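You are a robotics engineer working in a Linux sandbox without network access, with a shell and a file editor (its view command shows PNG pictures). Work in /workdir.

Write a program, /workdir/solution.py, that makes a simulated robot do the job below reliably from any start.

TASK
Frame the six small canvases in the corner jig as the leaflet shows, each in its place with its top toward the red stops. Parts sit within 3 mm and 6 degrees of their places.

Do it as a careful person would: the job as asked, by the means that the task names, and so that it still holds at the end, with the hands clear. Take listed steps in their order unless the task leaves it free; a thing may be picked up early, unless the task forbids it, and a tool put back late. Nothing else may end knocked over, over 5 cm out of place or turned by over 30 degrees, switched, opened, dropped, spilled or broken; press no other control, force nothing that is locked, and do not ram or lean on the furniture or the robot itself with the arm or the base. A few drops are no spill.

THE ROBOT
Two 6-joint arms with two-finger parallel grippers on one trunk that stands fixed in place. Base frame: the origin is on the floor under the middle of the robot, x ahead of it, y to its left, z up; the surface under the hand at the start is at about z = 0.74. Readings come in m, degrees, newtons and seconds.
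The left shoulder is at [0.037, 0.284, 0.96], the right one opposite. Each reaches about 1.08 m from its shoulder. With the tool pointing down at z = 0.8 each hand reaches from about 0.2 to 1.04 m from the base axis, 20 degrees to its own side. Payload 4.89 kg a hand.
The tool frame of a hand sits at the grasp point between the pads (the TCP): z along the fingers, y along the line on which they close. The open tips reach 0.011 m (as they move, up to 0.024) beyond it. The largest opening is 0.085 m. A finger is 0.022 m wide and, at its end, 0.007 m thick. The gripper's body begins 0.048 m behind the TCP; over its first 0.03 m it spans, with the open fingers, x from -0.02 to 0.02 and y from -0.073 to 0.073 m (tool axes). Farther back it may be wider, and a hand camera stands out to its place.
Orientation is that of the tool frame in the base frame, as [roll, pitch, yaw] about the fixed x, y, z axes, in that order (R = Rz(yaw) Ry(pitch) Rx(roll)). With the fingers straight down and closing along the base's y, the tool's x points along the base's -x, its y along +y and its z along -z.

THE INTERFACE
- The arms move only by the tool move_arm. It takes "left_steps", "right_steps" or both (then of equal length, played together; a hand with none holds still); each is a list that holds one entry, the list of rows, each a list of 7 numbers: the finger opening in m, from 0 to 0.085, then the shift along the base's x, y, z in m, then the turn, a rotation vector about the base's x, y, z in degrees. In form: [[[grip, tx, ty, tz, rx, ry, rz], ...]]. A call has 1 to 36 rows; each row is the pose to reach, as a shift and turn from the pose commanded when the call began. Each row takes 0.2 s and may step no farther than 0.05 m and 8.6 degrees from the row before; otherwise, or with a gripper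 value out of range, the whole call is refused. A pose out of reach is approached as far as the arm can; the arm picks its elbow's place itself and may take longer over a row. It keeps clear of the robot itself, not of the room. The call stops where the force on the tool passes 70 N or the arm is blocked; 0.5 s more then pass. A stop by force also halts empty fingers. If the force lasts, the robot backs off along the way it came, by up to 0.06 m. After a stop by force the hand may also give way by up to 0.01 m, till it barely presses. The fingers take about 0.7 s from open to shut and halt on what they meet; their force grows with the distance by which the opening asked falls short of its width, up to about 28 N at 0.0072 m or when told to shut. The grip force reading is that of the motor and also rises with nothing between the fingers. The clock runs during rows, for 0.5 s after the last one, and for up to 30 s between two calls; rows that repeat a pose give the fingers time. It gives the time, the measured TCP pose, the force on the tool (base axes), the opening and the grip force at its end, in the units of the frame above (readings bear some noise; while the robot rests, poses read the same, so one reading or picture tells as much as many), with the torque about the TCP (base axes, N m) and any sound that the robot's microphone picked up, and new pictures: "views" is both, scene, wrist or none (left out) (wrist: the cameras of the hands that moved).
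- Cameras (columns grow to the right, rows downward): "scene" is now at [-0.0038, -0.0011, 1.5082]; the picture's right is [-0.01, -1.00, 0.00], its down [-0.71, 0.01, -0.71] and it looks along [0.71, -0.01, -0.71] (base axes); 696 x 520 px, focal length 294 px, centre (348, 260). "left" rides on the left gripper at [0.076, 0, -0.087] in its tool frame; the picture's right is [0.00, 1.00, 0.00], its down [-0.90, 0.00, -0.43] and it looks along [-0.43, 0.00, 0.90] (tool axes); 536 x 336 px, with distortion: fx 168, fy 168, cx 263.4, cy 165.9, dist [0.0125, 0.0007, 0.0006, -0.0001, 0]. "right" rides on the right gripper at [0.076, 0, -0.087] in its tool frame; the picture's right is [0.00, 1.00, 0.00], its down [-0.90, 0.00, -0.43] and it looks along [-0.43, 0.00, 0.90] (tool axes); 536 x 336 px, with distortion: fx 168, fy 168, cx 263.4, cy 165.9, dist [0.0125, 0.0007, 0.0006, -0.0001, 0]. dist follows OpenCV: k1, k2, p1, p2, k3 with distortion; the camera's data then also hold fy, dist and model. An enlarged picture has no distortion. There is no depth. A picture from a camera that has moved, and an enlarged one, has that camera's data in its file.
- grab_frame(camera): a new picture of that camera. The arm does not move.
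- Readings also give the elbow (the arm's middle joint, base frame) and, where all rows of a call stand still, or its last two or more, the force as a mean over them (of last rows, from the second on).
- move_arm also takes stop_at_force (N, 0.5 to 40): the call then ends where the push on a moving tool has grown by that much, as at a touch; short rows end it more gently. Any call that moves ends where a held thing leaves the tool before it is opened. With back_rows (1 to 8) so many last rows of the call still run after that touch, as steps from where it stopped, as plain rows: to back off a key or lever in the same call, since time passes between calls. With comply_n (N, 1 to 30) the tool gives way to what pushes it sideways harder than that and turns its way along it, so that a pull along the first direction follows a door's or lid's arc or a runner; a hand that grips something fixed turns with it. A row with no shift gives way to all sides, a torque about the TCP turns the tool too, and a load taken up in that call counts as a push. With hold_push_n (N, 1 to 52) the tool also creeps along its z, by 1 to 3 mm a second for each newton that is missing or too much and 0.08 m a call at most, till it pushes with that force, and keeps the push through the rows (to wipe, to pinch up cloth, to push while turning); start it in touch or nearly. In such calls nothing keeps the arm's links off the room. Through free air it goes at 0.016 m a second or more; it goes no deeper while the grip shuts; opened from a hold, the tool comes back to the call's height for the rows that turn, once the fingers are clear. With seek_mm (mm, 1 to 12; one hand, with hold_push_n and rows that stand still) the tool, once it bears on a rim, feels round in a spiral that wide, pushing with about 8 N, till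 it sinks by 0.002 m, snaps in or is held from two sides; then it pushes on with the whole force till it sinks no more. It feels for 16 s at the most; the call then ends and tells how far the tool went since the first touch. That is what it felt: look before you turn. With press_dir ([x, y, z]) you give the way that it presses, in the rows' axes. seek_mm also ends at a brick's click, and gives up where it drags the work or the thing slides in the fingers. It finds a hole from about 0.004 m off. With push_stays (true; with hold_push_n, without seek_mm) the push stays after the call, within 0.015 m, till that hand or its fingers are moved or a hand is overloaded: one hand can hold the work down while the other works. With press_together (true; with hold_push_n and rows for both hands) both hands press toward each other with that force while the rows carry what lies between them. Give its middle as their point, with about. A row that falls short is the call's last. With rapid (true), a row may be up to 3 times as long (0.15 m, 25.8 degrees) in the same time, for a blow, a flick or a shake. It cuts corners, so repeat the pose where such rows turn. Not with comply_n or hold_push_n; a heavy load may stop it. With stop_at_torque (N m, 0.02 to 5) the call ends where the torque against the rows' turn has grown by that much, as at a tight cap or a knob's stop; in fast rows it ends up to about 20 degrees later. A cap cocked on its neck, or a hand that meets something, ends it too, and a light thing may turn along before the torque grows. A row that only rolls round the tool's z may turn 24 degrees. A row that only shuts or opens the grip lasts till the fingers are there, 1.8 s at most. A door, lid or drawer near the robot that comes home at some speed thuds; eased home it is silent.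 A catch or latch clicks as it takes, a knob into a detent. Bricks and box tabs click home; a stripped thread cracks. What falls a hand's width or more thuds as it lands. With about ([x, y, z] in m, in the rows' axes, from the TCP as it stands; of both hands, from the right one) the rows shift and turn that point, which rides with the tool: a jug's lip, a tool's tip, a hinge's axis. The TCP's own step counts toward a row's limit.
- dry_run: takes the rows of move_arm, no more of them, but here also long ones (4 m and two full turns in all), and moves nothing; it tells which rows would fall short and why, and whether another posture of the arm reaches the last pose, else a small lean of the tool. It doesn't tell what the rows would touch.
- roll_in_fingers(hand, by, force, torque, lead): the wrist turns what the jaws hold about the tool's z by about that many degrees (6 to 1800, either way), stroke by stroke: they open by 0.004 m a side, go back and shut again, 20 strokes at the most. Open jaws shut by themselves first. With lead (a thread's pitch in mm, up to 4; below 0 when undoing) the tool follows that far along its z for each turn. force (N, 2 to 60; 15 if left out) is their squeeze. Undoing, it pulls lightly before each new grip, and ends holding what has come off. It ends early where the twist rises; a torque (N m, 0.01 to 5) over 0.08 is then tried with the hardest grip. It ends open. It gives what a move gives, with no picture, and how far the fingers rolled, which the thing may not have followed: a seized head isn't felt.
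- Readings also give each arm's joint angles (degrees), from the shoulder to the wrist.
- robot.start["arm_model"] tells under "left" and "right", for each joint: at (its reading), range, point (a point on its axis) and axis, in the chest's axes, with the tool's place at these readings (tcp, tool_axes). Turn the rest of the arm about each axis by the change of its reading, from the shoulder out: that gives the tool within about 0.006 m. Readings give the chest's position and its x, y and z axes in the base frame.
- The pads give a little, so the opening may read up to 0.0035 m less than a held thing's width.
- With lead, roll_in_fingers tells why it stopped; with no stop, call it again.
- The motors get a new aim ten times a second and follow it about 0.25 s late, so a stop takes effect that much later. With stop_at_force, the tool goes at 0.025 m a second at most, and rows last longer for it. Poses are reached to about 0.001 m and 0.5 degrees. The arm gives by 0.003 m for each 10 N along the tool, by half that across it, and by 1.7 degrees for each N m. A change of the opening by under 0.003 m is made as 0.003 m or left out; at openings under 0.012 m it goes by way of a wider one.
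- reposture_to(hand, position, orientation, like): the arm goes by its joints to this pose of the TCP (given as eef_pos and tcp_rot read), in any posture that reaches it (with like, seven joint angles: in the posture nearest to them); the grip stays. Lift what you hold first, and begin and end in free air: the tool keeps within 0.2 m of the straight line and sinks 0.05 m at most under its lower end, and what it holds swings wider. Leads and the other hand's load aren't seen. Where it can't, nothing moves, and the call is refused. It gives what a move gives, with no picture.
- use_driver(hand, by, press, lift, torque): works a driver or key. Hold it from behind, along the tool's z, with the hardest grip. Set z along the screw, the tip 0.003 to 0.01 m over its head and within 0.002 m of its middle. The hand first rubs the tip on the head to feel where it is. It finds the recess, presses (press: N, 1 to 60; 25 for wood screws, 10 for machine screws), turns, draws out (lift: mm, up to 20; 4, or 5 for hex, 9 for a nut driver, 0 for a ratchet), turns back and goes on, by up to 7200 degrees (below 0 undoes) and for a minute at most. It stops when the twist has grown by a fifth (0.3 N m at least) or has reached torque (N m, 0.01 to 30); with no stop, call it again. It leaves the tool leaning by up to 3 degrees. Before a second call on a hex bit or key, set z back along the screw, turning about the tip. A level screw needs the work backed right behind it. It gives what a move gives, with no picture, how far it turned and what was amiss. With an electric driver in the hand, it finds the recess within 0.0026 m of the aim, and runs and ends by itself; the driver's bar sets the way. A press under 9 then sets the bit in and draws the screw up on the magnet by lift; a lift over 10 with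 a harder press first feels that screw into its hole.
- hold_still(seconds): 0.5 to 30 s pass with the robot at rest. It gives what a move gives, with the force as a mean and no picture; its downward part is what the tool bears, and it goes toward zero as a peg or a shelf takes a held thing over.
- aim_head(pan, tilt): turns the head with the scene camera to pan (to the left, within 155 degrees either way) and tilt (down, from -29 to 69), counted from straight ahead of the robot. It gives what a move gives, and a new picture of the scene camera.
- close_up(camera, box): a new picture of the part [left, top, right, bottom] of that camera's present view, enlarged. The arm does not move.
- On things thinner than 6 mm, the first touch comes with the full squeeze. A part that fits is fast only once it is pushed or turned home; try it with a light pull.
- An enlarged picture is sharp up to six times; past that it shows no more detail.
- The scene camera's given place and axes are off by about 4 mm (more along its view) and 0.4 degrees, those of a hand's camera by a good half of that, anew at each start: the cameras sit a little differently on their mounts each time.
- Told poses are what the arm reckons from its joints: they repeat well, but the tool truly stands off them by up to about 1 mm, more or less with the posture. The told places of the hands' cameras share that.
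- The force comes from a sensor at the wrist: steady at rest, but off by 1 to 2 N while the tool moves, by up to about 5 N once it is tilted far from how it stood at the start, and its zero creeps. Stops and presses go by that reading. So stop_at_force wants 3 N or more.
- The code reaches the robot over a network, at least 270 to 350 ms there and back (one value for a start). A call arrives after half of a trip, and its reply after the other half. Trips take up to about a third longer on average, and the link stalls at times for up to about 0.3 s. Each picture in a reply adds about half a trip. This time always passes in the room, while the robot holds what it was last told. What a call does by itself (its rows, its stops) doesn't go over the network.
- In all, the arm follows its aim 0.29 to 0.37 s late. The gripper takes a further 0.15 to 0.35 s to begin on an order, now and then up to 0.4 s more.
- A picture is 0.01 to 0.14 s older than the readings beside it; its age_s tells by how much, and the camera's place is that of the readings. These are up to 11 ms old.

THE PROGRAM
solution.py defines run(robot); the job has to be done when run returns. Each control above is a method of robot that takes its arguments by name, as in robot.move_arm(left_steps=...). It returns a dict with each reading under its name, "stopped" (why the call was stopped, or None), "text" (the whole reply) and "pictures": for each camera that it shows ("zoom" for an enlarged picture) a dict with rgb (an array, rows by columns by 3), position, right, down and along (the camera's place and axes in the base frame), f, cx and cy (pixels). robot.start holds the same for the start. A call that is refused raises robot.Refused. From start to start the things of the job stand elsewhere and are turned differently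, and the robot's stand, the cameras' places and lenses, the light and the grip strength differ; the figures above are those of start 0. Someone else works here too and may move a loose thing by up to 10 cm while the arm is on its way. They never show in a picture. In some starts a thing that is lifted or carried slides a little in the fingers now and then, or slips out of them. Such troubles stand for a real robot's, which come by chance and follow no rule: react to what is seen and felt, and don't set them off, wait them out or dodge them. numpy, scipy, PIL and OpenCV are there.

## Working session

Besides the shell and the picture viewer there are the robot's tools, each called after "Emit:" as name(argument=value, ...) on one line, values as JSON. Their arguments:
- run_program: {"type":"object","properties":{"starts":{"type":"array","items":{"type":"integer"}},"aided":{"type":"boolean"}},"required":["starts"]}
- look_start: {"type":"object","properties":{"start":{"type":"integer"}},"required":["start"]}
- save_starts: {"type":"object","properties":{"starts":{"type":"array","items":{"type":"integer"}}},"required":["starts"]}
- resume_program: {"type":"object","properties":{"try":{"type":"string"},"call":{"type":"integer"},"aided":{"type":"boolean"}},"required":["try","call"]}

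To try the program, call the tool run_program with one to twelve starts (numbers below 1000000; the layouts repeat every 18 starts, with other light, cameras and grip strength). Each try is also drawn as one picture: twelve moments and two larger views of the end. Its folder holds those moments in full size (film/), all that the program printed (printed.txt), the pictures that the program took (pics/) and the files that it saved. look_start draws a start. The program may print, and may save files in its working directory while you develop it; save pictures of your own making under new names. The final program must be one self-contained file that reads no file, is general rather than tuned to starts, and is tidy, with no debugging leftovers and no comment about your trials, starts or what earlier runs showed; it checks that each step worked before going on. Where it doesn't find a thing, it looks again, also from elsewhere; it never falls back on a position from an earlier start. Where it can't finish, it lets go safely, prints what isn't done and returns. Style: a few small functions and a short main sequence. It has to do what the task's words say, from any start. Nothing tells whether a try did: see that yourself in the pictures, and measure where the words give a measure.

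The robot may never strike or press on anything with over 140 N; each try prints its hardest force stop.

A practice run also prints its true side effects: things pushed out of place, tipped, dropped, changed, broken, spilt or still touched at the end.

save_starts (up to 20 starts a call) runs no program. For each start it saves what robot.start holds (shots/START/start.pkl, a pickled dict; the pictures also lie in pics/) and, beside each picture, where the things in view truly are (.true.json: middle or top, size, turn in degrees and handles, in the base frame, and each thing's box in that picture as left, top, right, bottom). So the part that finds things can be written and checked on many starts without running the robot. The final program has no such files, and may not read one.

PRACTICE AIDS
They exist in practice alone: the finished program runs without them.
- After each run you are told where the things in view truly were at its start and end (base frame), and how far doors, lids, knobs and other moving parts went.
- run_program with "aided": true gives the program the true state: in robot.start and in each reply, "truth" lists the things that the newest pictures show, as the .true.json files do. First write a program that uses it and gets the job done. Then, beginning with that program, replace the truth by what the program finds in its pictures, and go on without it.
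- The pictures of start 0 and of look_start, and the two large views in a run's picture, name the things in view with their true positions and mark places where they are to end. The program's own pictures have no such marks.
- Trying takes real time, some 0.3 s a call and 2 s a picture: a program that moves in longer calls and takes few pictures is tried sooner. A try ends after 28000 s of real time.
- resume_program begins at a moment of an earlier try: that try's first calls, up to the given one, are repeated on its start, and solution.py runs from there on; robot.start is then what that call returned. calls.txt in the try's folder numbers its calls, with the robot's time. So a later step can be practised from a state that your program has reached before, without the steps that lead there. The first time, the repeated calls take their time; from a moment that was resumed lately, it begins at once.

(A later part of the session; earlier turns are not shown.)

```bash
cd /workdir/dev && cat p4_plan.py
```

```text
# ---------------------------------------------------------------- planning

@dataclass(eq=False)
class Part:
    """For a canvas, top_evidence adds up how clearly the pictures have shown that its pose has the top right."""
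    kind: Kind
    at: np.ndarray
    seat: Seat = None
    motif: str = None
    top_evidence: float = 0.0

    @property
    def lies_flat(self):
        return abs(self.at[2, 3] - TABLE_Z) < 0.006 and tilt_of(self.at) < 2

    @property
    def is_tipped(self):
        return self.kind is KEY and tilt_of(self.at) > 60

    def lies_as(self, goal):
        """Whether each corner is where that pose has it; one that seems too low is not held against it."""
        offsets = apply(self.at, self.kind.shape.corners) - apply(goal, self.kind.shape.corners)
        return np.linalg.norm(offsets[:, :2], axis=1).max() < 3 * MM and offsets[:, 2].max() < 3.5 * MM


class Bench:
    """What is known of the table: its corners, the jig, the leaflet and the parts. It also keeps the tool
    poses at which a grip missed, and the poses at which a part was seen from afar but not from near by."""

    def __init__(self, robot):
        self.robot, self.arms = robot, [Arm(robot, "left"), Arm(robot, "right")]
        self.head = self.low = self.high = self.jig = self.leaflet = None
        self.parts, self.misses, self.mistaken, self.last_place = [], [], [], None

    def solids(self, near, *but, reach=0.25):
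        things = [(JIG.shape, self.jig)] + [(part.kind.shape, part.at) for part in self.parts if part not in but]
        return [(shape, at) for shape, at in things if distance(at, near) < reach]

    def in_seat(self, seat):
        return next((part for part in self.parts if part.seat is seat), None)

    def empty(self, seats):
        return [seat for seat in seats if not self.in_seat(seat)]

    def loose(self):
        return [part for part in self.parts if not part.seat]

    def missing(self):
        """The kinds of which parts are yet to be found, one entry for each."""
        return list((Counter(seat.kind for seat in SEATS) - Counter(part.kind for part in self.parts)).elements())


class Obstacles:
    """A map of heights over the table, with the leaflet and the walls."""

    def __init__(self, bench, *but):
        self.bench, self.origin = bench, bench.low - 0.05
        self.heights = np.full(np.int32((bench.high + 0.05 - self.origin) / MM), TABLE_Z, np.float32)
        solids = [(JIG.shape, bench.jig, 0)]
        solids += [(part.kind.hull, part.at, 0 if part.seat else 3) for part in bench.parts if part not in but]
        faces = [(apply(at, face), margin) for shape, at, margin in solids for face in shape.faces]
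        for face, margin in sorted(faces, key=lambda f: f[0][:, 2].max()):
            outline = [np.int32(np.rint((face[:, :2] - self.origin)[:, ::-1] / MM))]
            cv2.fillPoly(self.heights, outline, face[:, 2].max())
            if margin:
                cv2.polylines(self.heights, outline, True, face[:, 2].max(), 2 * margin)
        self.to_leaflet = inv(bench.leaflet)

    def headroom(self, points):
        """How far the points may sink before one of them meets something."""
        x, y, z = points.T
        if x.max() > self.bench.high[0] + 0.01 or y.min() < self.bench.low[1] - 0.01:
            return -np.inf
        cells = np.clip(np.rint((points[:, :2] - self.origin) / MM), 0, np.array(self.heights.shape) - 1).astype(int)
        behind, aside, _ = apply(self.to_leaflet, points).T
        leaflet = np.where((np.abs(aside) < 0.222) & (behind < 0.19), TABLE_Z + np.minimum(1.73 * (behind + 0.01), 0.27), 0)
        return np.min(z - np.maximum(self.heights[tuple(cells.T)], leaflet))

    def allow(self, arm, tool, opening, room=1.5 * MM, load=np.zeros((0, 3))):
        """Whether the arm can take this pose with room to spare, with the load's points in its hand."""
        forearm = arm.wrist(tool[:3, 3], tool[:3, 2])[0]
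        if not arm.reaches(tool) or forearm[1] < self.bench.low[1] + 0.046 or forearm[2] < TABLE_Z + 0.1:
            return False
        return self.headroom(apply(tool, np.vstack([gripper_shape(round(opening, 3)).points, WRIST.points, load]))) > room

    def allow_descent(self, arm, tool, opening):
        misses = sum(distance(tool, miss) < 0.004 and angle_between(tool, miss) < 8 for miss in self.bench.misses)
        return misses < 2 and self.allow(arm, tool, opening) and arm.reaches(raised(tool, HOVER))


# A way to hold a part: the tool's pose in the part's frame, and the opening with which the jaws come down.
Hold = namedtuple("Hold", "grip tool opening skew seats cost")
# A part's next move: to its seat or, without one, to a spot from where it can be put in.
Move = namedtuple("Move", "part arm hold goal seat cost")


def tool_on(grip, yaw, lean, height):
    """The tool's pose in the part's frame, with the lowest corner of the tips at that height."""
    tool, tip = tool_pose((0, 0, 0), yaw, lean), tip_reach(grip.width * MM)
    corners = apply(tool, [[x * MM, 0, tip - z * MM] for x, z in ((7.7, 0), (-7.7, 0), (11, 3.2), (-11, 3.2))])
    middle = apply(tool, [-np.clip(lean / 6, -6, 6) * MM, 0, tip - 3 * MM])
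    return pose(-middle[0], grip.y * MM - middle[1], height * MM - corners[:, 2].min()) @ tool


@functools.lru_cache(maxsize=None)
def holds_for(kind):
    """All ways to hold a kind of part, the surest first."""
    holds, leans = [], range(-kind.most_lean, kind.most_lean + 1, 3)
    for rank, grip in enumerate(kind.grips):
        for skew in range(-grip.skew, grip.skew + 1, 10):
            along, across, z = apply(inv(pose(0, grip.y * MM, 0, grip.yaw + skew)), kind.shape.points).T / MM
            width = 2 * np.abs(across[(np.abs(along) < 15) & (np.abs(across) < 45) & (z > grip.lowest)]).max()
            for flip, lean, higher in itertools.product((0, 180), leans, {0, grip.highest - grip.lowest}):
                seats = bool(grip.height) and not (lean or skew or higher)
                tool = tool_on(grip, grip.yaw + skew + flip, lean, grip.height if seats else grip.lowest + higher)
                cost = rank + abs(lean) / 10 + abs(skew) / (15 if kind is KEY else 5) + 2 * higher
                holds.append(Hold(grip, tool, min(width + 9, 85) * MM, skew, seats, cost))
    return sorted(holds, key=lambda hold: hold.cost)


def righting_holds():
    """Holds across an edge of a tipped key, which serve both as it lies and when it is upright again."""
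    holds = []
    for short, grip, flip, lean in itertools.product((1, 3, 5), KEY.grips, (0, 180), (-45, 45)):
        tool = KEY_MIDDLE @ tool_pose((0, 0, 0), grip.yaw + flip, lean) @ pose(z=-tip_reach(grip.width * MM) - short * MM)
        holds.append(Hold(grip, tool, (grip.width + 9) * MM, 0, False, 0))
    return holds


def release_opening(hold):
    return (hold.grip.width + 4) * MM


def seating_moves(obstacles, part, seat):
    """The moves by which an upright hand could put the part in, wherever it lies now."""
    bench = obstacles.bench
    goals, holds = seat.goals(bench.jig), [hold for hold in holds_for(part.kind) if hold.seats]
    return [Move(part, arm, hold, goal, seat, hold.cost) for arm, hold, goal in itertools.product(bench.arms, holds, goals)
            if obstacles.allow_descent(arm, raised(goal, 0.018) @ hold.tool, release_opening(hold))]


def best_from(obstacles, at, moves):
    """The easiest of the moves that can begin with the part at this pose."""
    best = None
    for move in moves:
        if obstacles.allow_descent(move.arm, at @ move.hold.tool, move.hold.opening):
            rolls = np.array([move.arm.coordinates(place @ move.hold.tool)[6] for place in (at, move.goal)])
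            cost = move.cost + np.ptp(rolls) / 200 + np.abs(rolls).max() / 400
            if not best or cost < best.cost:
                best = move._replace(cost=cost)
    return best


def free_spots(obstacles, part):
    """Level poses on the bare table with room around them, the handiest first."""
    bench = obstacles.bench
    bare = np.uint8(obstacles.heights < TABLE_Z + MM)
    room = cv2.distanceTransform(bare, cv2.DIST_L2, 5) * MM
    outline, spots = part.kind.shape.corners * [1, 1, 0], []
    outline = np.vstack([outline, part.kind.shape.points[::4] * [1, 1, 0], [0, 0, 0]])
    for x, y, yaw in itertools.product(np.arange(bench.low[0] + 0.03, bench.jig[0, 3] + 0.12, 0.02),
                                       np.arange(bench.low[1] + 0.15, 0.35, 0.02), range(0, 360, 30)):
        spot = pose(x, y, TABLE_Z, yaw)
        points = apply(spot, outline)[:, :2]
        if np.all(points > bench.low + 0.02):
            least = room[tuple(np.int32((points - obstacles.origin) / MM).T)].min()
            if least > 0.006:
                way = sum(np.linalg.norm((spot - at)[:2, 3]) for at in (part.at, bench.jig))
                spots.append((way + abs(wrap(yaw - yaw_of(part.at))) / 2000 - 10 * min(least, 0.03), spot))
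    return [spot for _, spot in sorted(spots, key=lambda s: s[0])]


def reaching_holds(obstacles, part):
    """The arms and holds with which the part can be taken as it lies."""
    holds = righting_holds() if part.is_tipped else holds_for(part.kind)
    return ((arm, hold) for hold, arm in itertools.product(holds, obstacles.bench.arms)
            if obstacles.allow_descent(arm, part.at @ hold.tool, hold.opening))


def staging_move(bench, part, seats, away_from=np.eye(4)):
    """A move that brings the part to a spot from where it can be put in."""
    obstacles = Obstacles(bench, part)
    onward = [move for seat in seats if seat.takes(part) for move in seating_moves(obstacles, part, seat)]
    spots = (spot for spot in free_spots(obstacles, part)
             if distance(spot, away_from) > 0.15 and best_from(obstacles, spot, onward))
    spots = list(itertools.islice(spots, 300)) if onward else []
    for arm, hold in reaching_holds(obstacles, part) if spots else ():
        for spot in spots:
            if obstacles.allow_descent(arm, spot @ hold.tool, hold.opening):
                return Move(part, arm, hold, spot, None, hold.cost)
    return None


def shared_out(bench, seats):
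    """Shares the loose parts out among the seats: (part, seat, direct move or None), the easiest first."""
    parts = [part for part in bench.loose() if any(seat.takes(part) for seat in seats)]
    maps, moves = [Obstacles(bench, part) for part in parts], {}
    costs = np.full((len(parts), len(seats)), 1000.0)
    for (i, part), (j, seat) in itertools.product(enumerate(parts), enumerate(seats)):
        if seat.takes(part):
            move = moves[i, j] = best_from(maps[i], part.at, seating_moves(maps[i], part, seat))
            costs[i, j] = move.cost if move else 20
    pairs = sorted(zip(*optimize.linear_sum_assignment(costs)), key=lambda pair: costs[pair])
    return [(parts[i], seats[j], moves[i, j]) for i, j in pairs if (i, j) in moves]


def possible_moves(bench, seats):
    """First what lies on other things is cleared, then the seats are filled, then what hems a part in is moved."""
    for part in sorted(bench.loose(), key=lambda part: -part.at[2, 3]):
        if not part.lies_flat:
            yield staging_move(bench, part, bench.empty(SEATS))
        if part.is_tipped:  # its other face serves as the top just as well
            upright = np.eye(3)[np.abs(part.at[2, :2]).argmax()]
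            part.at = part.at @ KEY_MIDDLE @ turn(*180 * upright) @ inv(KEY_MIDDLE)
            yield staging_move(bench, part, bench.empty(SEATS))
    shares = shared_out(bench, seats)
    for part, seat, move in shares:
        yield move or staging_move(bench, part, [seat])
    for (part, _, _), other in itertools.product(shares, bench.loose()):
        if 0 < distance(other.at, part.at) < 0.2 and any(reaching_holds(Obstacles(bench, part, other), part)):
            yield staging_move(bench, other, bench.empty(SEATS), away_from=part.at)


def next_move(bench):
    seats = next(filter(None, map(bench.empty, STEPS)))
    for move in filter(None, possible_moves(bench, seats)):
        return move
    raise Setback(f"no {seats[0].name} was found within reach")


def route(obstacles, arm, goal):
    """Stations to the goal, low over the parts and clear of the leaflet and the walls."""
    bench, start = obstacles.bench, arm.tool
    load = apply(arm.load.in_hand, arm.load.part.kind.shape.points[::3]) if arm.load else np.zeros((0, 3))

    def detours(tool):
        x, y, *rest = arm.coordinates(tool)
        x = min(x, bench.jig[0, 3] - 0.03)
        return [[]] + [[arm.tool_at(np.r_[x, aside, rest])] for aside in (max(y, bench.low[1] + 0.22), y)]

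    ways = sorted(([start, *out, *into, goal] for out in detours(start) for into in detours(goal)), key=len)
    for heights in (np.arange(0.8, 0.87, 0.015), np.arange(0.88, 1.1, 0.04)):
        for way, height in itertools.product(ways, heights):
            stations = [raised(tool, max(0, height - tool[2, 3])) for tool in way]
            if all(obstacles.allow(arm, tool, arm.opening, 0.012, load) for tool in arm.path(stations, 0.012)):
                return stations + [goal]
    raise Setback("no free way for the arm")
```

```bash
cd /workdir/dev && cat p5_task.py; cat dbg.py
```

```text
# ---------------------------------------------------------------- looking

def box_around(at, kind, margin):
    low, high = kind.shape.corners.min(0) - margin, kind.shape.corners.max(0) + margin
    return apply(at, list(itertools.product(*zip(low, high))))


def table_view(bench):
    corners = itertools.product(*zip(np.r_[bench.low - 0.03, TABLE_Z], np.r_[bench.high + 0.02, TABLE_Z + 0.03]))
    return bench.head.look(np.array(list(corners)), tiles=3)


def measure(view, kind, guess, span, least, **options):
    at, score = fit(view, kind.shape, guess, span, **options)
    if score < least:
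        raise Setback(f"the {kind.name} is not seen where it should be")
    return at


def check_hand_camera(bench, arm):
    """Checks the camera by the hand's own fingers, held over the jig, and then measures the jig with it."""
    arm.move(tool_pose(apply(bench.jig, (-0.05, 0, 0.08)), 0))
    pads = Shape(*finger_pads(arm.opening), spacing=1)
    view = arm.look(apply(arm.tool, pads.corners * 1.15))
    view.blockers = []
    arm.camera.calibrate(view, pads, arm.tool, leeway(6, 6, 6, rz=0.8))
    bench.jig = measure(arm.look(box_around(bench.jig, JIG, 0.01)), JIG, bench.jig, leeway(25, 25, 1, rz=2), 0.4)
    arm.move(arm.home)


def set_up(bench):
    """Finds the table, the jig and the leaflet, and checks the three cameras."""
    for arm in bench.arms:
        arm.asked = 0.085
        arm.move(arm.home)
    picture = bench.robot.aim_head(pan=-4, tilt=46)["pictures"]["scene"]
    bench.head = Camera(bench.robot, "scene", picture)
    bench.low, bench.high = find_table(View(picture))
    overview = table_view(bench)
    bench.jig = find_jig(overview, bench.low, bench.high)
    for arm in bench.arms:
        check_hand_camera(bench, arm)
    bench.head.calibrate(overview, JIG.shape, bench.jig, leeway(0, 0, 8, 1.5, 1.5, 1.2))
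    bench.low, bench.high = find_table(overview)
    behind_jig = pose(*bench.jig[:2, 3], TABLE_Z) @ pose(0.16)
    bench.leaflet = fit(View(picture, bench.head.correction), LEAFLET, behind_jig, leeway(60, 130, rz=8))[0]


def read_top(view, part):
    """Weighs which end of a canvas is its top; tells whether its pose had to be turned round."""
    if not part.motif:
        return False
    part.top_evidence -= np.diff(likeness(view, part.at, part.motif))[0]
    if part.top_evidence > -0.01:
        return False
    part.at, part.top_evidence = part.at @ pose(yaw=180), -part.top_evidence
    return True


def enter(bench, view, parts):
    """Adds newly found parts to the known ones. A canvas counts only if it shows a motif that is still missing."""
    canvases = [part for part in parts if part.kind is CANVAS]
    motifs = [motif for motif in MOTIFS if all(part.motif != motif for part in bench.parts)]
    scores = np.array([likeness(view, part.at, motif).max() for part in canvases for motif in motifs])
    scores = scores.reshape(len(canvases), len(motifs))
    for i, j in zip(*optimize.linear_sum_assignment(-scores)):
        if scores[i, j] > 0.2:
            canvases[i].motif = motifs[j]
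            read_top(view, canvases[i])
    for part in parts:
        if part.motif or part.kind is not CANVAS:
            part.seat = next((seat for seat in bench.empty(SEATS) if seat.takes(part)
                              and any(map(part.lies_as, seat.goals(bench.jig)))), None)
            bench.parts.append(part)


def look_down_on(bench, point):
    """Brings a hand's camera over a point; gives that arm, or None if neither gets there."""
    obstacles = Obstacles(bench)
    for lean, yaw, arm in itertools.product((0, -15, -30, -45, 15), (0, 40, -40, 80, -80), bench.arms[::-1]):
        tool = tool_pose(point, yaw, lean) @ pose(-0.045, 0, -0.12)
        if obstacles.allow(arm, tool, 0.085, 0.03) and arm.reaches(raised(tool, HOVER)):
            travel(bench, arm, tool, 0.085)
            return arm
    return None


def search_near(bench, arm, point):
    """Looks for the missing parts around a point, in whatever way they lie."""
    for kind in bench.missing():
        half = 0.1 + kind.shape.corners[:, 0].max()
        solids = bench.solids(pose(*point), reach=0.4)
        at, score = find_stray(arm.look(point + np.c_[rectangle(half, half), np.zeros(4)]), kind, solids, point)
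        if score > 0.35:
            view = arm.look(box_around(at, kind, 0.02))
            at, score = fit(view, kind.shape, at, leeway(4, 4, 8, 8, 8, 6))
            if not overlap(footprint(kind.shape, at), footprint(JIG.shape, bench.jig)):
                flat = fit(view, kind.shape, pose(*at[:2, 3], TABLE_Z, yaw_of(at)), leeway(6, 6, 2, rz=5))
                at, score = flat if flat[1] > score - 0.06 else (at, score)
            if score > 0.45:
                enter(bench, view, [Part(kind, at)])


def take_stock(bench):
    """Finds the loose parts with the head camera. What that does not show, the hands' cameras search
    for all over the table, beginning where a part was last handled."""
    bench.parts = [part for part in bench.parts if part.seat]
    view = table_view(bench)
    view.blockers = [(LEAFLET_SHADE, bench.leaflet)]
    finder = Finder(view, bench.low - 0.02, bench.high + 0.02)
    found = find_parts(view, finder, bench.missing(), [footprint(JIG.shape, bench.jig)])
    enter(bench, view, [Part(kind, at) for kind, at in found if all(distance(at, no) > 0.008 for no in bench.mistaken)])
    start = bench.jig[:2, 3] if bench.last_place is None else bench.last_place
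    grid = itertools.product(*[np.arange(low + 0.07, high, 0.15) for low, high in zip(bench.low, bench.high)])
    for place in sorted([start, *grid], key=lambda place: np.linalg.norm(place - start)):
        point = np.r_[place, TABLE_Z]
        if bench.missing() and (arm := look_down_on(bench, point)):
            search_near(bench, arm, point)


def inspect(bench):
    """Looks over the parts in the frame that nothing else pins down; forgets those that no longer sit."""
    pinned = [support for seat in SEATS if bench.in_seat(seat) for support in seat.supports]
    parts = [part for part in bench.parts if part.seat and part.seat not in pinned]
    if parts and (arm := look_down_on(bench, apply(bench.jig, (0, 0, 0.01)))):
        view = arm.look(box_around(bench.jig, JIG, 0.01))
        jig = measure(view, JIG, bench.jig, leeway(5, 5, 1, rz=1), 0.25, blockers=bench.solids(bench.jig)[1:])
        for part in parts:
            others = bench.solids(part.at, part)
            if view.shows(apply(part.at, part.kind.shape.points), others).mean() > 0.6:
                goal = min(part.seat.goals(jig), key=lambda goal: angle_between(goal, part.at))
                part.at, score = fit(arm.look(box_around(goal, part.kind, 0.015)), part.kind.shape, goal,
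                                     leeway(4, 4, 3, 2, 2, 3), others)
                if score < 0.35 or not part.lies_as(goal):
                    bench.parts.remove(part)


def measure_seat(bench, view, move, held):
    """Where the part belongs, going by how the parts that carry it lie now."""
    if not move.seat.supports:
        others = [*bench.solids(bench.jig, move.part)[1:], held]
        return measure(view, JIG, bench.jig, leeway(3, 3, 0.5, rz=0.5), 0.25, blockers=others) @ inv(bench.jig) @ move.goal
    shifts = []
    for support in map(bench.in_seat, move.seat.supports):
        others = [*bench.solids(support.at, support, move.part), held]
        at = measure(view, support.kind, support.at, leeway(3, 3, 0.5, rz=1), 0.25, blockers=others)
        nominal = min(support.seat.goals(bench.jig), key=lambda goal: angle_between(goal, at))
        shifts.append(untwist(inv(move.goal) @ at @ inv(nominal) @ move.goal))
    return move.goal @ twist(np.mean(shifts, 0))


def measure_hold(arm, view):
    """Notes how the part sits in the fingers, in which it may have slid."""
    kind, in_hand = arm.load.part.kind, arm.load.in_hand
    tips = inv(in_hand) @ pose(z=tip_reach(arm.opening) - 4 * MM)
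    spans = leeway(4, 1, 1, 0.5, 2, 4 if kind is KEY else 1.5), leeway(10, 1, 8, 2, 15, 4)
    firm, slid = [fit(view, kind.gripped, arm.tool @ in_hand, span, pivot=tips) for span in spans]
    at, score = slid if slid[1] > firm[1] + 0.04 else firm
    if score < 0.35:
        raise Setback(f"the {kind.name} is not seen in the fingers")
    arm.load = arm.load._replace(in_hand=inv(arm.tool) @ at)


# ---------------------------------------------------------------- handling

def park(bench, arms):
    for arm in arms:
        if distance(arm.tool, arm.home) > 0.02:
            arm.move(*route(Obstacles(bench), arm, arm.home))


def travel(bench, arm, goal, opening=None):
    """Takes the tool to the goal, with the other arm out of the way."""
    park(bench, [other for other in bench.arms if other is not arm])
    arm.asked = opening or arm.asked
    arm.move(*route(Obstacles(bench, arm.load and arm.load.part), arm, goal))


def sight(bench, move):
    """Measures the part from above its hold; tells whether the move is still good."""
    arm, part, hold = move.arm, move.part, move.hold
    travel(bench, arm, raised(part.at @ hold.tool, HOVER), hold.opening)
    view = arm.look(box_around(part.at, part.kind, 0.012))
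    span = leeway(10, 10, 1, rz=25 if part.kind is KEY else 6) if part.lies_flat else leeway(6, 6, 6, 6, 6, 6)
    at, score = fit(view, part.kind.shape, part.at, span, bench.solids(part.at, part))
    if score < 0.45:
        bench.mistaken.append(part.at)
        raise Setback(f"the {part.kind.name} is not where it was seen")
    part.at = at
    return not read_top(view, part) and Obstacles(bench, part).allow(arm, at @ hold.tool, hold.opening, 0)


def take_up(bench, move):
    arm, part, hold = move.arm, move.part, move.hold
    grasp = part.at @ hold.tool
    bench.misses.append(grasp)
    arm.move(raised(grasp, 0.028))
    if arm.feel(grasp, stride=0.005, force=6):
        raise Setback("the fingers met something")
    arm.move(grasp)
    arm.load = Load(part, inv(arm.tool) @ part.at, hold.opening)
    arm.set_jaws((hold.grip.width - part.kind.squeeze * (1 if hold.seats else 2.5)) * MM)
    if not hold.grip.width * MM - 0.005 < arm.opening < hold.opening - 0.004:
        let_go(arm, hold.opening)
        raise Setback(f"the {part.kind.name} was not gripped")
    bench.misses.pop()
    arm.move(raised(arm.tool, HOVER), stride=0.012)


def let_go(arm, opening):
    arm.load = None
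    arm.set_jaws(opening)
    arm.move(raised(arm.tool, HOVER), stride=0.012)


def lower(bench, arm, goal):
    """Carries the load to the goal and lowers it till it bears; gives how far above the goal that is."""
    tool = goal @ inv(arm.load.in_hand)
    travel(bench, arm, raised(tool, HOVER))
    arm.move(raised(tool, 0.028))
    arm.feel(raised(tool, -0.002), stride=0.004, force=4)
    return (arm.tool - tool)[2, 3]


def set_down(bench, move):
    arm, part = move.arm, move.part
    if lower(bench, arm, move.goal) > 7 * MM:
        raise Setback(f"something lies under the {part.kind.name}")
    part.at = move.goal
    let_go(arm, move.hold.opening)
    view = arm.look(box_around(part.at, part.kind, 0.015))
    span = leeway(12, 12, 1, rz=abs(move.hold.skew) + 10)
    part.at = measure(view, part.kind, part.at, span, 0.45, blockers=bench.solids(part.at, part))


def line_up(bench, move):
    """Brings the part over its seat, measures both in one picture, and gives the seat's exact pose."""
    arm, part, goal = move.arm, move.part, move.goal
    travel(bench, arm, raised(goal, HOVER) @ inv(arm.load.in_hand))
    aside, obstacles = {KEY: 0.03, CANVAS: 0.05}.get(part.kind, 0), Obstacles(bench, part)
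    places = [raised(goal, 0.04) @ inv(arm.load.in_hand) @ pose(-share * aside) for share in (1, 0.6, 0.3, 0)]
    arm.move(next((tool for tool in places if obstacles.allow(arm, tool, arm.opening, 0.008)), places[-1]))
    view = arm.look(np.vstack([box_around(goal, part.kind, 0.025), box_around(arm.held(), part.kind, 0.01)]))
    measure_hold(arm, view)
    return measure_seat(bench, view, move, (part.kind.shape, arm.held()))


def insert(arm, goal, seat):
    """Lowers the part into its seat; where it bears on a rim, it is felt into place."""
    way = [(2.5, 28), (2.5, 13.5), (0, 13)] if seat.kind is SHORT_BAR else [(0, 28), (0, 14)]
    stations = [goal @ pose(0, out * MM, up * MM) for out, up in way] + [raised(goal, seat.drop - 1.5 * MM)]
    arm.move(stations[0] @ inv(arm.load.in_hand))
    measure_hold(arm, arm.look(box_around(arm.held(), seat.kind, 0.01)))
    tools = [at @ inv(arm.load.in_hand) for at in stations]
    arm.feel(*tools[:-1], stride=0.004, force=8)
    arm.feel(tools[-1], stride=0.002, force=12)
    if 3.5 * MM < (arm.tool - tools[-1])[2, 3] < 12 * MM:
        arm.play([arm.tool] * 2, hold_push_n=8, seek_mm=3)
    if (arm.tool - tools[-1])[2, 3] > 5 * MM:
        raise Setback(f"the {seat.name} does not go in")


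def press_key(arm, goal):
    """Presses a key home with the shut fingers."""
    touch = tool_pose(apply(goal, (0, 0, 15 * MM + tip_reach(0))), yaw_of(arm.tool) + 180)
    opening = arm.asked
    arm.set_jaws(0)
    arm.move(raised(touch, 0.012))
    arm.feel(raised(touch, -0.004), stride=0.003, force=8)
    arm.move(raised(touch, 0.02))
    arm.asked = opening + 0.01
    arm.move(raised(touch, HOVER))


def put_in(bench, move):
    arm, part, seat = move.arm, move.part, move.seat
    goal = line_up(bench, move)
    insert(arm, goal, seat)
    part.at = goal
    let_go(arm, release_opening(move.hold))
    if part.kind is KEY:
        press_key(arm, goal)
    view = arm.look(box_around(goal, part.kind, 0.012))
    part.at = measure(view, part.kind, goal, leeway(4, 4, 6, 3, 3, 4), 0.35, blockers=bench.solids(goal, part))
    read_top(view, part)
    if not any(part.lies_as(goal @ inv(move.goal) @ way) for way in seat.goals(bench.jig)):
        raise Setback(f"the {seat.name} does not sit right")
    part.at, part.seat = goal, seat


def withdraw(bench):
    """Takes back whatever a hand still holds, lets go of it there, and parks both arms."""
    for arm in bench.arms:
        if distance(arm.tool, arm.home) > 0.02:
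            bench.last_place = arm.tool[:2, 3]
            arm.play(arm.path([arm.tool, raised(arm.tool, 0.03)], 0.01))
        if arm.load:
            lower(bench, arm, arm.load.part.at)
            let_go(arm, arm.load.opening)
    park(bench, bench.arms)


def assemble(bench):
    for _ in range(4 * len(SEATS)):
        if not bench.empty(SEATS):
            return
        move = next_move(bench)
        if sight(bench, move):
            take_up(bench, move)
            (put_in if move.seat else set_down)(bench, move)


def run(robot):
    bench = Bench(robot)
    for attempt in range(ATTEMPTS + 1):
        try:
            if bench.leaflet is None:
                set_up(bench)
            withdraw(bench)
            if attempt == ATTEMPTS:
                break
            inspect(bench)
            park(bench, bench.arms)
            if not bench.empty(SEATS):
                break
            take_stock(bench)
            assemble(bench)
        except (Setback, robot.Refused) as setback:
            print("Trying anew:", setback)
    undone = [seat.name for seat in bench.empty(SEATS)]
    print("Not in the frame: " + ", ".join(undone) if undone else "All six canvases are framed.")

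# ================= debug hooks
import pickle, sys, time, traceback, random
np.set_printoptions(suppress=True, precision=2, linewidth=200)
DBG={'n':0,'t':0,'views':[],'truth':{}}
def _fmt(T):
    e=untwist(T); return '[%.1f %.1f %.1f|%.1f %.1f %.1f]'%(*(e[:3]*1000),*(e[3:]/DEG))
class Spy:
    def __init__(s,r): s.r=r; s.start=r.start; s.Refused=r.Refused; s.calls=0
    def __getattr__(s,name):
        def f(**k):
            r=getattr(s.r,name)(**k); s.calls+=1; DBG['t']=r.get('t',DBG['t'])
            if r.get('truth') and r.get('pictures'): DBG['last']=r['truth']
            if name=='move_arm' and (r['stopped'] or 'stop_at_force' in k or 'hold_push_n' in k):
                side='left' if 'left_steps' in k else 'right'
                print('   #%d'%s.calls,'SEEK' if 'seek_mm' in k else 'guard',k.get('stop_at_force'),'z %.4f'%r[side+'_eef_pos'][2],r[side+'_force'],str(r['stopped']).split(':',1)[-1][:40] if r['stopped'] else '', [l[-70:] for l in r['text'].split('\n') if 'sound' in l.lower() or 'heard' in l.lower() or 'first touch' in l] or '')
            return r
        return f
_fit=fit
def _draw(view,shape,at,blockers=()):
    DBG['n']+=1
    img=(np.clip(view.rgb/255.*1.2,0,1)**.8*255).astype(np.uint8).copy()
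    k=2 if img.shape[1]<700 else 1
    img=cv2.resize(img,None,fx=k,fy=k,interpolation=cv2.INTER_CUBIC)
    p=apply(at,shape.points); p=p[view.shows(p,[(shape,at),*blockers])]
    for x,y in (view.project(p)+.5)*k-.5: cv2.circle(img,(int(x*8+.5),int(y*8+.5)),7,(0,255,0),-1,cv2.LINE_AA,3)
    cv2.imwrite('fit%03d.jpg'%DBG['n'],img[:,:,::-1],[cv2.IMWRITE_JPEG_QUALITY,80])
def fit(view,shape,guess,span,blockers=(),pivot=np.eye(4)):
    at,sc=_fit(view,shape,guess,span,blockers,pivot)
    F=sys._getframe(1); names=[]
    while F and len(names)<4: names.append(F.f_code.co_name); F=F.f_back
    who=next(n for n in names if n!='measure' and n[0]!='<')
    if who not in('find_parts','find_stray','find_jig'):
        _draw(view,shape,at,blockers); print('   fit%d'%DBG['n'],who,'%.2f'%sc,_fmt(inv(guess)@at),'f%d'%view.f)
    return at,sc
def _truth_near(at,kind):
    T=[t for t in DBG.get('last') or [] if 'centre' in t and kind.name.split()[0] in t['name'] and kind.name.split()[-1] in t['name']]
    if not T: return ''
    c=apply(at,(kind.shape.corners.min(0)+kind.shape.corners.max(0))/2); t=min(T,key=lambda t:np.linalg.norm(c-t['centre']))
    return 'truth %s off %s yaw %s/%d tilt %s/%d'%(t['centre'],((c-t['centre'])*1000).round(),t['yaw'],yaw_of(at),t.get('tilt'),tilt_of(at))
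_stray=find_stray
def find_stray(view,kind,solids,around):
    t0=time.process_time(); at,sc=_stray(view,kind,solids,around); _draw(view,kind.shape,at)
    print('   fit%d STRAY'%DBG['n'],kind.name,'%.2f'%sc,'at',at[:3,3].round(3).tolist(),'around',around[:2].round(2).tolist(),_truth_near(at,kind),'cpu %.1f'%(time.process_time()-t0))
    K={id(k.shape):k.name for k in (LONG_BAR,SHORT_BAR,KEY,BATTEN,CANVAS,JIG)}
    if len(DBG['views'])<40: DBG['views'].append(dict(n=DBG['n'],kind=kind.name,rgb=view.rgb,camera=view.camera,f=view.f,centre=view.centre,tool=view.blockers[0][1],solids=[(K[id(s)],a) for s,a in solids],around=around,truth=DBG.get('last')))
    return at,sc
_enter=enter
def enter(bench,view,parts):
    _enter(bench,view,parts)
    if len(parts)==1: p=parts[0]; print('   ENTER',p.motif or p.kind.name,'in' if p in bench.parts else 'REJECTED','seat' if p.seat else '','flat' if p.lies_flat else 'perched',_truth_near(p.at,p.kind))
    else: print('   stock',len(parts),'missing',[k.name for k in bench.missing()],[(p.motif[:3],round(p.top_evidence,2)) for p in parts if p.motif])
_top=read_top
def read_top(view,part):
    r=_top(view,part)
    if r and sys._getframe(1).f_code.co_name!='enter': print('   TURNED',part.motif,part.top_evidence)
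    return r
_inspect=inspect
def inspect(bench):
    was=list(bench.parts); _inspect(bench)
    for p in was:
        if p not in bench.parts: print('   UNSEATED',p.seat.name)
_next=next_move
def next_move(bench):
    DBG['bench']=bench; t0=time.process_time(); m=_next(bench)
    print('t%d #%d'%(DBG['t'],bench.robot.calls),m.part.motif or m.part.kind.name,m.arm.side,'from',m.part.at[:2,3].round(3).tolist(),'w',m.hold.grip.width,'lean',round(np.arcsin(m.hold.tool[2,0])/DEG),'skew',m.hold.skew,'to',(inv(bench.jig)@m.goal)[:2,3].round(3).tolist(),'' if m.seat else 'STAGE','' if m.part.lies_flat else 'PERCHED')
    return m
_jaws=Arm.set_jaws
def _sj(self,o):
    was=self.opening; _jaws(self,o)
    if o<was and self.load: print('   jaws %.1f asked %.1f F %.1f'%(self.opening*1000,self.asked*1000,self.squeeze))
Arm.set_jaws=_sj
def _si(self,*a): Exception.__init__(self,*a); print('   SETBACK',*a)
Setback.__init__=_si
_run=run
def run(robot):
    spy=Spy(robot)
    try: _run(spy)
    except Exception: traceback.print_exc(limit=-4,file=sys.stdout)
    finally:
        pickle.dump(DBG['views'],open('views.pkl','wb'))
        if 'bench' in DBG:
            b=DBG['bench']; pickle.dump((b.low,b.high,b.jig,b.leaflet,[(p.kind.name,p.at,p.motif,SEATS.index(p.seat) if p.seat else None) for p in b.parts],[a.tool for a in b.arms]),open('bench.pkl','wb'))
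            print('JIG',b.jig[:3,3].round(4).tolist(),round(yaw_of(b.jig),2),'t',DBG['t'],'cpu',round(time.process_time()))
        print(' '*2600+'.')
```

```bash
cd /workdir && ls runs | tail -8 && ls runs/015_start2 | head -20 && ls runs/015_start2/film && grep -n "ginkgo" -A14 runs/015_start2/printed.txt | head -80
```

```text
013_start5
014_start0
014_start1
014_start3
015_start1
015_start2
015_start3
015_start4
bench.pkl
calls.txt
film
film.png
fit001.jpg
fit002.jpg
fit003.jpg
fit004.jpg
fit005.jpg
fit006.jpg
fit007.jpg
fit008.jpg
fit009.jpg
fit010.jpg
fit011.jpg
fit012.jpg
fit013.jpg
fit014.jpg
fit015.jpg
fit016.jpg
00_0s.png
01_29s.png
02_76s.png
03_105s.png
04_132s.png
05_192s.png
06_242s.png
07_335s.png
08_417s.png
09_533s.png
10_730s.png
11_792s.png
234:t705 #379 ginkgo right from [0.986, -0.391] w 50 lean -9 skew -10 to [0.117, -0.228] STAGE 
235-   fit130 sight 0.81 [-1.9 -1.0 -0.9|0.0 0.0 0.3] f457
236-   #384 guard 6 z 0.7626 [0.2, -0.8, -0.1]  
237-   jaws 51.3 asked 47.0 F 9.8
238-   #390 guard 4 z 0.7815 [0.1, -0.2, 0.0]  the force on the tool changed by as muc 
239-   SETBACK something lies under the canvas
240-Trying anew: something lies under the canvas
241-   SETBACK no free way for the arm
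242-Trying anew: no free way for the arm
243-   SETBACK no free way for the arm
244-Trying anew: no free way for the arm
245-   SETBACK no free way for the arm
246-Trying anew: no free way for the arm
247-   SETBACK no free way for the arm
248-Trying anew: no free way for the arm
--
281:Not in the frame: ginkgo canvas
282-JIG [0.7159, -0.1055, 0.7489] -0.01 t 791.8 cpu 66
283-                                                                                                                                                                                                                                                                                                                                                                                                                                                                                                                                                                                                                                                                                                                                                                                                                                                                                                                                                                                                                                                                                                                                                                                                                                                                                                                                                                                                                                                                                                                                                                                                                                                                                                                                                                                                                                                                                                                                                                                                                                                                                                     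                                                                                                                                                                                                                                                                                                                                                                                                                                                                                                                                                                                                   .
```

```bash
cd /workdir; cat dev/t_plan.py; cat dev/summ.py; cat dev/build.sh; cat dev/data.py
```

```text
import time, sys, pickle, os
exec(''.join(open(f).read() for f in ('p1_shapes.py','p2_vision.py','p3_arm.py','p4_plan.py')))
from data import *
class R: start=pickle.load(open('/workdir/shots/0/start.pkl','rb'))
def bench_for(s):
    f=f'/tmp/bench{s}.pkl'
    if not os.path.exists(f):
        D=survey(s); full=View(D['full']); v=View(stitch(D['tiles']))
        low,high=find_table(full); jig=find_jig(v,low,high); lf,_=fit(full,LEAFLET,jig@pose(.16,0,-PLATE),leeway(70,130,rz=8))
        v.blockers=[(LEAFLET_SHADE,lf)]
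        F=find_parts(v,Finder(v,low-.03,high+.03),[q.kind for q in SEATS],[footprint(JIG.shape,jig)])
        P=[]
        for k,at in F:
            t=min(D['truth'],key=lambda t:np.linalg.norm(at[:2,3]-t['centre'][:2])); m=None
            if k is CANVAS:
                m=t['name'].split()[0]
                if abs(wrap(yaw_of(at)-t['yaw']))>90: at=at@pose(yaw=180)
            at[2,3]=TABLE_Z; P.append((k.name,at,m))
        pickle.dump((low,high,jig,lf,P),open(f,'wb'))
    b=Bench(R); b.low,b.high,b.jig,b.leaflet,P=pickle.load(open(f,'rb'))
    K={k.name:k for k in (LONG_BAR,SHORT_BAR,KEY,BATTEN,CANVAS)}
    b.parts=[Part(K[n],at,None,m) for n,at,m in P]
    for a in b.arms: a.tool=a.home
    return b
def simulate(b,verbose=False):
    log=[]
    for step in STEPS:
        for _ in range(14):
            seats=[q for q in step if not b.in_seat(q)]
            if not seats: break
            try: m=next_move(b)
            except Setback as e:
                log.append('FAIL '+str(e)+str([p.at[:2,3].round(3) for p in b.parts if not p.seat and any(q.takes(p) for q in seats)])); break
            a=m.arm; g,a.opening=m.part.at@m.hold.tool,m.hold.opening; lean=round(np.arcsin(m.hold.tool[2,0])/DEG); tag=''
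            for o in b.arms:
                if o is not a: o.tool=o.home
            try:
                r=route(Obstacles(b),a,raised(g,HOVER)); a.tool=raised(g,HOVER); a.opening=m.hold.grip.width*MM
                a.load=Load(m.part,inv(m.hold.tool),0); r2=route(Obstacles(b,m.part),a,raised(m.goal@m.hold.tool,HOVER)); a.load=None
                tag='v'*(len(r2)-3)
            except Setback as e: tag='NOROUTE'
            a.tool=raised(m.goal@m.hold.tool,HOVER); m.part.at=m.goal; m.part.seat=m.seat
            log.append((m.part.motif or m.part.kind.name)[:3]+a.side[0].upper()+('%+d'%lean if lean else '')+('s%d'%m.hold.skew if m.hold.skew else '')+tag+('' if m.seat else '>'))
    return log
if __name__=='__main__':
    for s in map(int,sys.argv[1:]):
        b=bench_for(s); t0=time.time(); log=simulate(b); print(s,round(time.time()-t0),'leaf',(inv(b.jig)@b.leaflet)[0,3].round(3),' '.join(log),flush=True)
import sys,glob,re
for d in sorted(glob.glob('/workdir/runs/'+sys.argv[1]+'*')):
    L=open(d+'/printed.txt').read().split('\n'); print('==',d.split('/')[-1]); cur=''; shown=''
    for i,l in enumerate(L):
        if re.match(r't\d+ #',l): cur=l
        if any(w in l for w in('SETBACK','SEEK','ENTER','TURNED','UNSEATED','FORCED','PERCHED')) or ('stock' in l and 'missing []' not in l):
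            if cur!=shown: print(' ',cur[:115]); shown=cur
            if l!=cur: print('     ',(L[i-1].strip()[:70]+' | ' if 'SETBACK' in l else '')+l.strip()[:150])
        elif l.strip() not in('','.') and not l.startswith('   ') and l!=cur and not l.startswith('Trying anew'): print('  >',l[:200])
#!/bin/bash
cd /workdir/dev
cat p1_shapes.py p2_vision.py p2b_motifs.py p3_arm.py p4_plan.py p5_task.py > main.py
if [ -n "$1" ]; then cat main.py "$@" > ../solution.py; else cp main.py ../solution.py; fi
python3 -m py_compile ../solution.py && wc -l main.py
import pickle, glob, json, numpy as np
def survey(s):
    D=pickle.load(open(glob.glob(f'/workdir/runs/00[67]_start{s}/survey.pkl')[0],'rb'))
    T={(t['name'],tuple(t['centre'])):t for t in D['truth'] if 'size' in t}
    D['truth']=list(T.values()); return D
```

```bash
cd /workdir && sed -n 384,396p runs/015_start2/calls.txt | cut -c1-420; echo; sed -n 268,282p runs/015_start3/calls.txt | cut -c1-420; grep -n "zebra" -A8 runs/015_start3/printed.txt | head -40 | cut -c1-200
```

```text
384 720.3 s move_arm
385 721.5 s move_arm
386 723.2 s move_arm
387 725.0 s move_arm
388 728.9 s move_arm
389 730.0 s move_arm
390 731.8 s move_arm
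391 733.6 s move_arm
392 736.3 s move_arm
393 739.2 s move_arm
394 742.0 s move_arm
395 744.7 s move_arm
396 747.7 s move_arm

268 539.6 s move_arm
269 539.9 s close_up
270 546.8 s move_arm
271 547.1 s close_up
272 548.6 s move_arm
273 550.7 s move_arm
274 551.9 s move_arm
275 554.0 s move_arm
276 555.8 s move_arm
277 560.4 s move_arm
278 565.2 s move_arm
279 565.6 s close_up
280 566.1 s close_up
281 567.0 s close_up
282 567.8 s close_up
166:t539 #269 zebra right from [0.89, -0.389] w 50 lean 0 skew 0 to [0.042, 0.0]  
167-   fit92 sight 0.85 [-1.2 -1.3 0.3|0.0 0.0 0.3] f512
168-   #273 guard 6 z 0.7641 [0.1, -0.5, 1.4]  
169-   #275 guard None z 0.7648 [-0.1, -0.2, 1.1]  the held thing left the tool; the comma 
170-   SETBACK the part has slipped out of the fingers
171-Trying anew: the part has slipped out of the fingers
172-   fit93 inspect 0.86 [0.5 -0.1 -0.4|0.0 0.0 0.0] f230
173-   fit94 inspect 0.74 [0.5 -0.5 0.9|-0.1 0.1 0.1] f382
174-   fit95 inspect 0.78 [0.4 -0.2 0.5|0.0 0.1 0.2] f307
--
292:   SETBACK no zebra canvas was found within reach
293:Trying anew: no zebra canvas was found within reach
294-   fit184 inspect 0.87 [0.5 0.2 -0.6|0.0 0.0 0.0] f229
295-   fit185 inspect 0.78 [0.2 -0.2 0.6|0.3 0.1 0.2] f307
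296-   fit186 inspect 0.83 [0.3 0.1 0.9|0.4 0.3 -1.5] f632
297-   fit187 inspect 0.81 [-0.5 -0.0 0.6|0.2 -0.1 1.1] f632
298-   fit188 inspect 0.88 [0.1 0.9 -1.5|0.6 -0.2 0.2] f575
299-   fit189 inspect 0.83 [-0.5 0.1 -1.4|0.4 0.1 0.2] f575
300-   stock 3 missing ['canvas'] [('leo', np.float32(0.6)), ('kno', np.float32(0.1)), ('gin', np.float32(0.8))]
301-   fit190 STRAY canvas 0.37 at [0.805, -0.103, 0.772] around [0.81, -0.04] truth [0.807, -0.039, 0.776] off [ -2. -63.   3.] yaw -90.0/0 tilt 0/8 cpu 2.9
--
382:   SETBACK no zebra canvas was found within reach
383:Trying anew: no zebra canvas was found within reach
384-   fit261 inspect 0.87 [0.3 0.1 -0.3|0.0 0.0 0.0] f230
385-   fit262 inspect 0.78 [0.3 -0.3 0.5|0.1 0.0 0.2] f307
386-   fit263 inspect 0.79 [-0.7 -0.4 -0.2|0.0 3.1 -2.7] f625
387-   fit264 inspect 0.82 [-0.4 0.1 0.4|0.1 -0.4 1.1] f632
388-   fit265 inspect 0.88 [0.0 0.9 -1.6|0.6 -0.3 0.2] f575
389-   fit266 inspect 0.80 [-0.6 0.3 -1.7|0.7 0.1 0.1] f575
390-   stock 3 missing ['canvas'] [('leo', np.float32(0.6)), ('kno', np.float32(0.1)), ('gin', np.float32(0.8))]
391-   fit267 STRAY canvas 0.85 at [1.214, 0.68, 0.774] around [1.05, 0.54] truth [0.804, 0.377, 0.75] off [414. 300.  29.] yaw 154.0/89 tilt 0/46 cpu 1.8
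--
473:   SETBACK no zebra canvas was found within reach
474:Trying anew: no zebra canvas was found within reach
475-   fit339 inspect 0.87 [0.7 0.2 -0.5|0.0 0.0 0.1] f229
476-   fit340 inspect 0.79 [0.2 -0.2 0.6|0.1 0.1 0.2] f307
477-   fit341 inspect 0.78 [-0.5 -0.5 -0.1|0.1 2.9 -2.6] f632
478-   fit342 inspect 0.81 [-0.6 0.0 0.6|0.3 -0.1 1.1] f632
479-   fit343 inspect 0.90 [-0.1 0.7 -1.3|0.7 -0.1 0.2] f581
480-   fit344 inspect 0.87 [-0.5 0.1 -1.5|0.6 0.1 0.2] f575
```

View /workdir/runs/015_start2/film/10_730s.png

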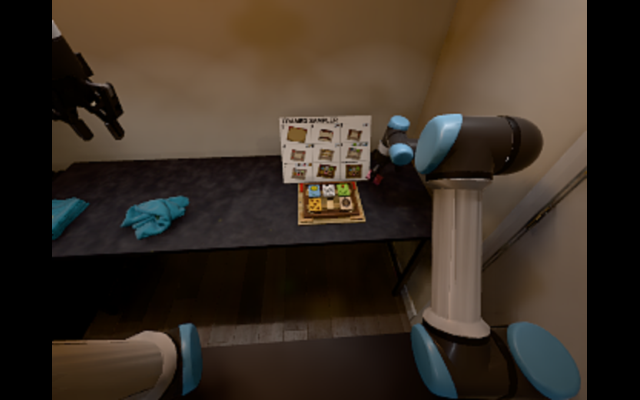

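```bash
cd /workdir && grep -h "guard 4" runs/01[0-5]*/printed.txt | cut -c1-110 | head -50; echo; grep -h "guard [68]" runs/01[0-5]*/printed.txt | grep changed | cut -c1-110 | head -30
```

```text
   #156 guard 4 z 0.7687 [0.4, -0.1, 1.6] stopped in row 5 (right hand): the force on the tool changed by as m
   #205 guard 4 z 0.7748 [1.0, -0.3, 2.4] stopped in row 5 (right hand): the force on the tool changed by as m
   #160 guard 4 z 0.7684 [0.8, 0.8, 1.5]  the force on the tool changed b 
   #209 guard 4 z 0.7753 [0.9, 0.6, 3.9]  the force on the tool changed b 
   #257 guard 4 z 0.7607 [0.0, 0.2, -0.4]  the force on the tool changed b 
   #288 guard 4 z 0.7601 [0.7, -0.9, 3.3]  
   #354 guard 4 z 0.7581 [-0.6, -0.1, 3.5]  
   #120 guard 4 z 0.7682 [1.3, -0.9, 2.2]  the force on the tool changed b 
   #150 guard 4 z 0.7680 [1.4, -0.4, 2.0]  the force on the tool changed b 
   #181 guard 4 z 0.7679 [0.8, 0.3, 1.6]  the force on the tool changed b 
   #231 guard 4 z 0.7733 [0.8, 0.7, 1.1]  the force on the tool changed b 
   #295 guard 4 z 0.7686 [1.1, -0.2, 3.5]  the force on the tool changed b 
   #344 guard 4 z 0.7594 [1.1, -0.1, 1.6]  the force on the tool changed b 
   #375 guard 4 z 0.7631 [-0.3, 0.5, 2.6]  
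   #129 guard 4 z 0.7670 [-0.5, -0.5, -1.3]  the force on the tool changed b 
   #159 guard 4 z 0.7681 [-0.6, 0.1, -1.1]  the force on the tool changed b 
   #208 guard 4 z 0.7744 [-0.4, -0.1, -0.6]  the force on the tool changed b 
   #238 guard 4 z 0.7639 [-0.6, -0.8, -1.3]  the force on the tool changed b 
   #268 guard 4 z 0.7643 [-1.7, -0.3, -2.9]  the force on the tool changed b 
   #299 guard 4 z 0.7629 [1.2, -1.1, 1.3]  
   #45 guard 4 z 0.7788 [0.0, -0.6, 0.4]  
   #156 guard 4 z 0.7683 [0.7, -0.7, 0.7]  the force on the tool changed by as muc 
   #191 guard 4 z 0.7669 [0.3, -0.6, 0.4]  the force on the tool changed by as muc 
   #245 guard 4 z 0.7745 [0.1, -0.3, 1.1]  the force on the tool changed by as muc 
   #292 guard 4 z 0.7641 [-0.5, -0.9, 1.1]  the force on the tool changed by as muc 
   #323 guard 4 z 0.7636 [-0.5, -0.8, 1.2]  
   #390 guard 4 z 0.7815 [0.1, -0.2, 0.0]  the force on the tool changed by as muc 
   #159 guard 4 z 0.7697 [0.4, 0.7, 0.6]  the force on the tool changed by as muc 
   #195 guard 4 z 0.7694 [-0.5, 1.4, 1.3]  the force on the tool changed by as muc 
   #249 guard 4 z 0.7750 [-0.7, 0.0, 1.6]  the force on the tool changed by as muc 
   #378 guard 4 z 0.7645 [0.2, 1.0, 1.3]  the force on the tool changed by as muc 
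   #409 guard 4 z 0.7610 [0.2, 0.7, 1.7]  the force on the tool changed by as muc 

   #120 guard 8 z 0.7873 [-0.2, -0.5, 1.2]  the force on the tool changed by as muc 
   #142 guard 8 z 0.7874 [0.0, -0.5, 0.8]  the force on the tool changed by as muc 
   #178 guard 8 z 0.7879 [-0.4, -1.0, 1.4]  the force on the tool changed by as muc 
   #213 guard 8 z 0.7879 [-0.4, -1.1, 1.1]  the force on the tool changed by as muc 
   #39 guard 6 z 0.7886 [-0.3, 0.3, 0.9]  the force on the tool changed by as muc 
   #127 guard 8 z 0.7883 [-0.3, 0.3, 0.8]  the force on the tool changed by as muc 
   #150 guard 8 z 0.7880 [0.0, -0.1, 1.2]  the force on the tool changed by as muc 
```

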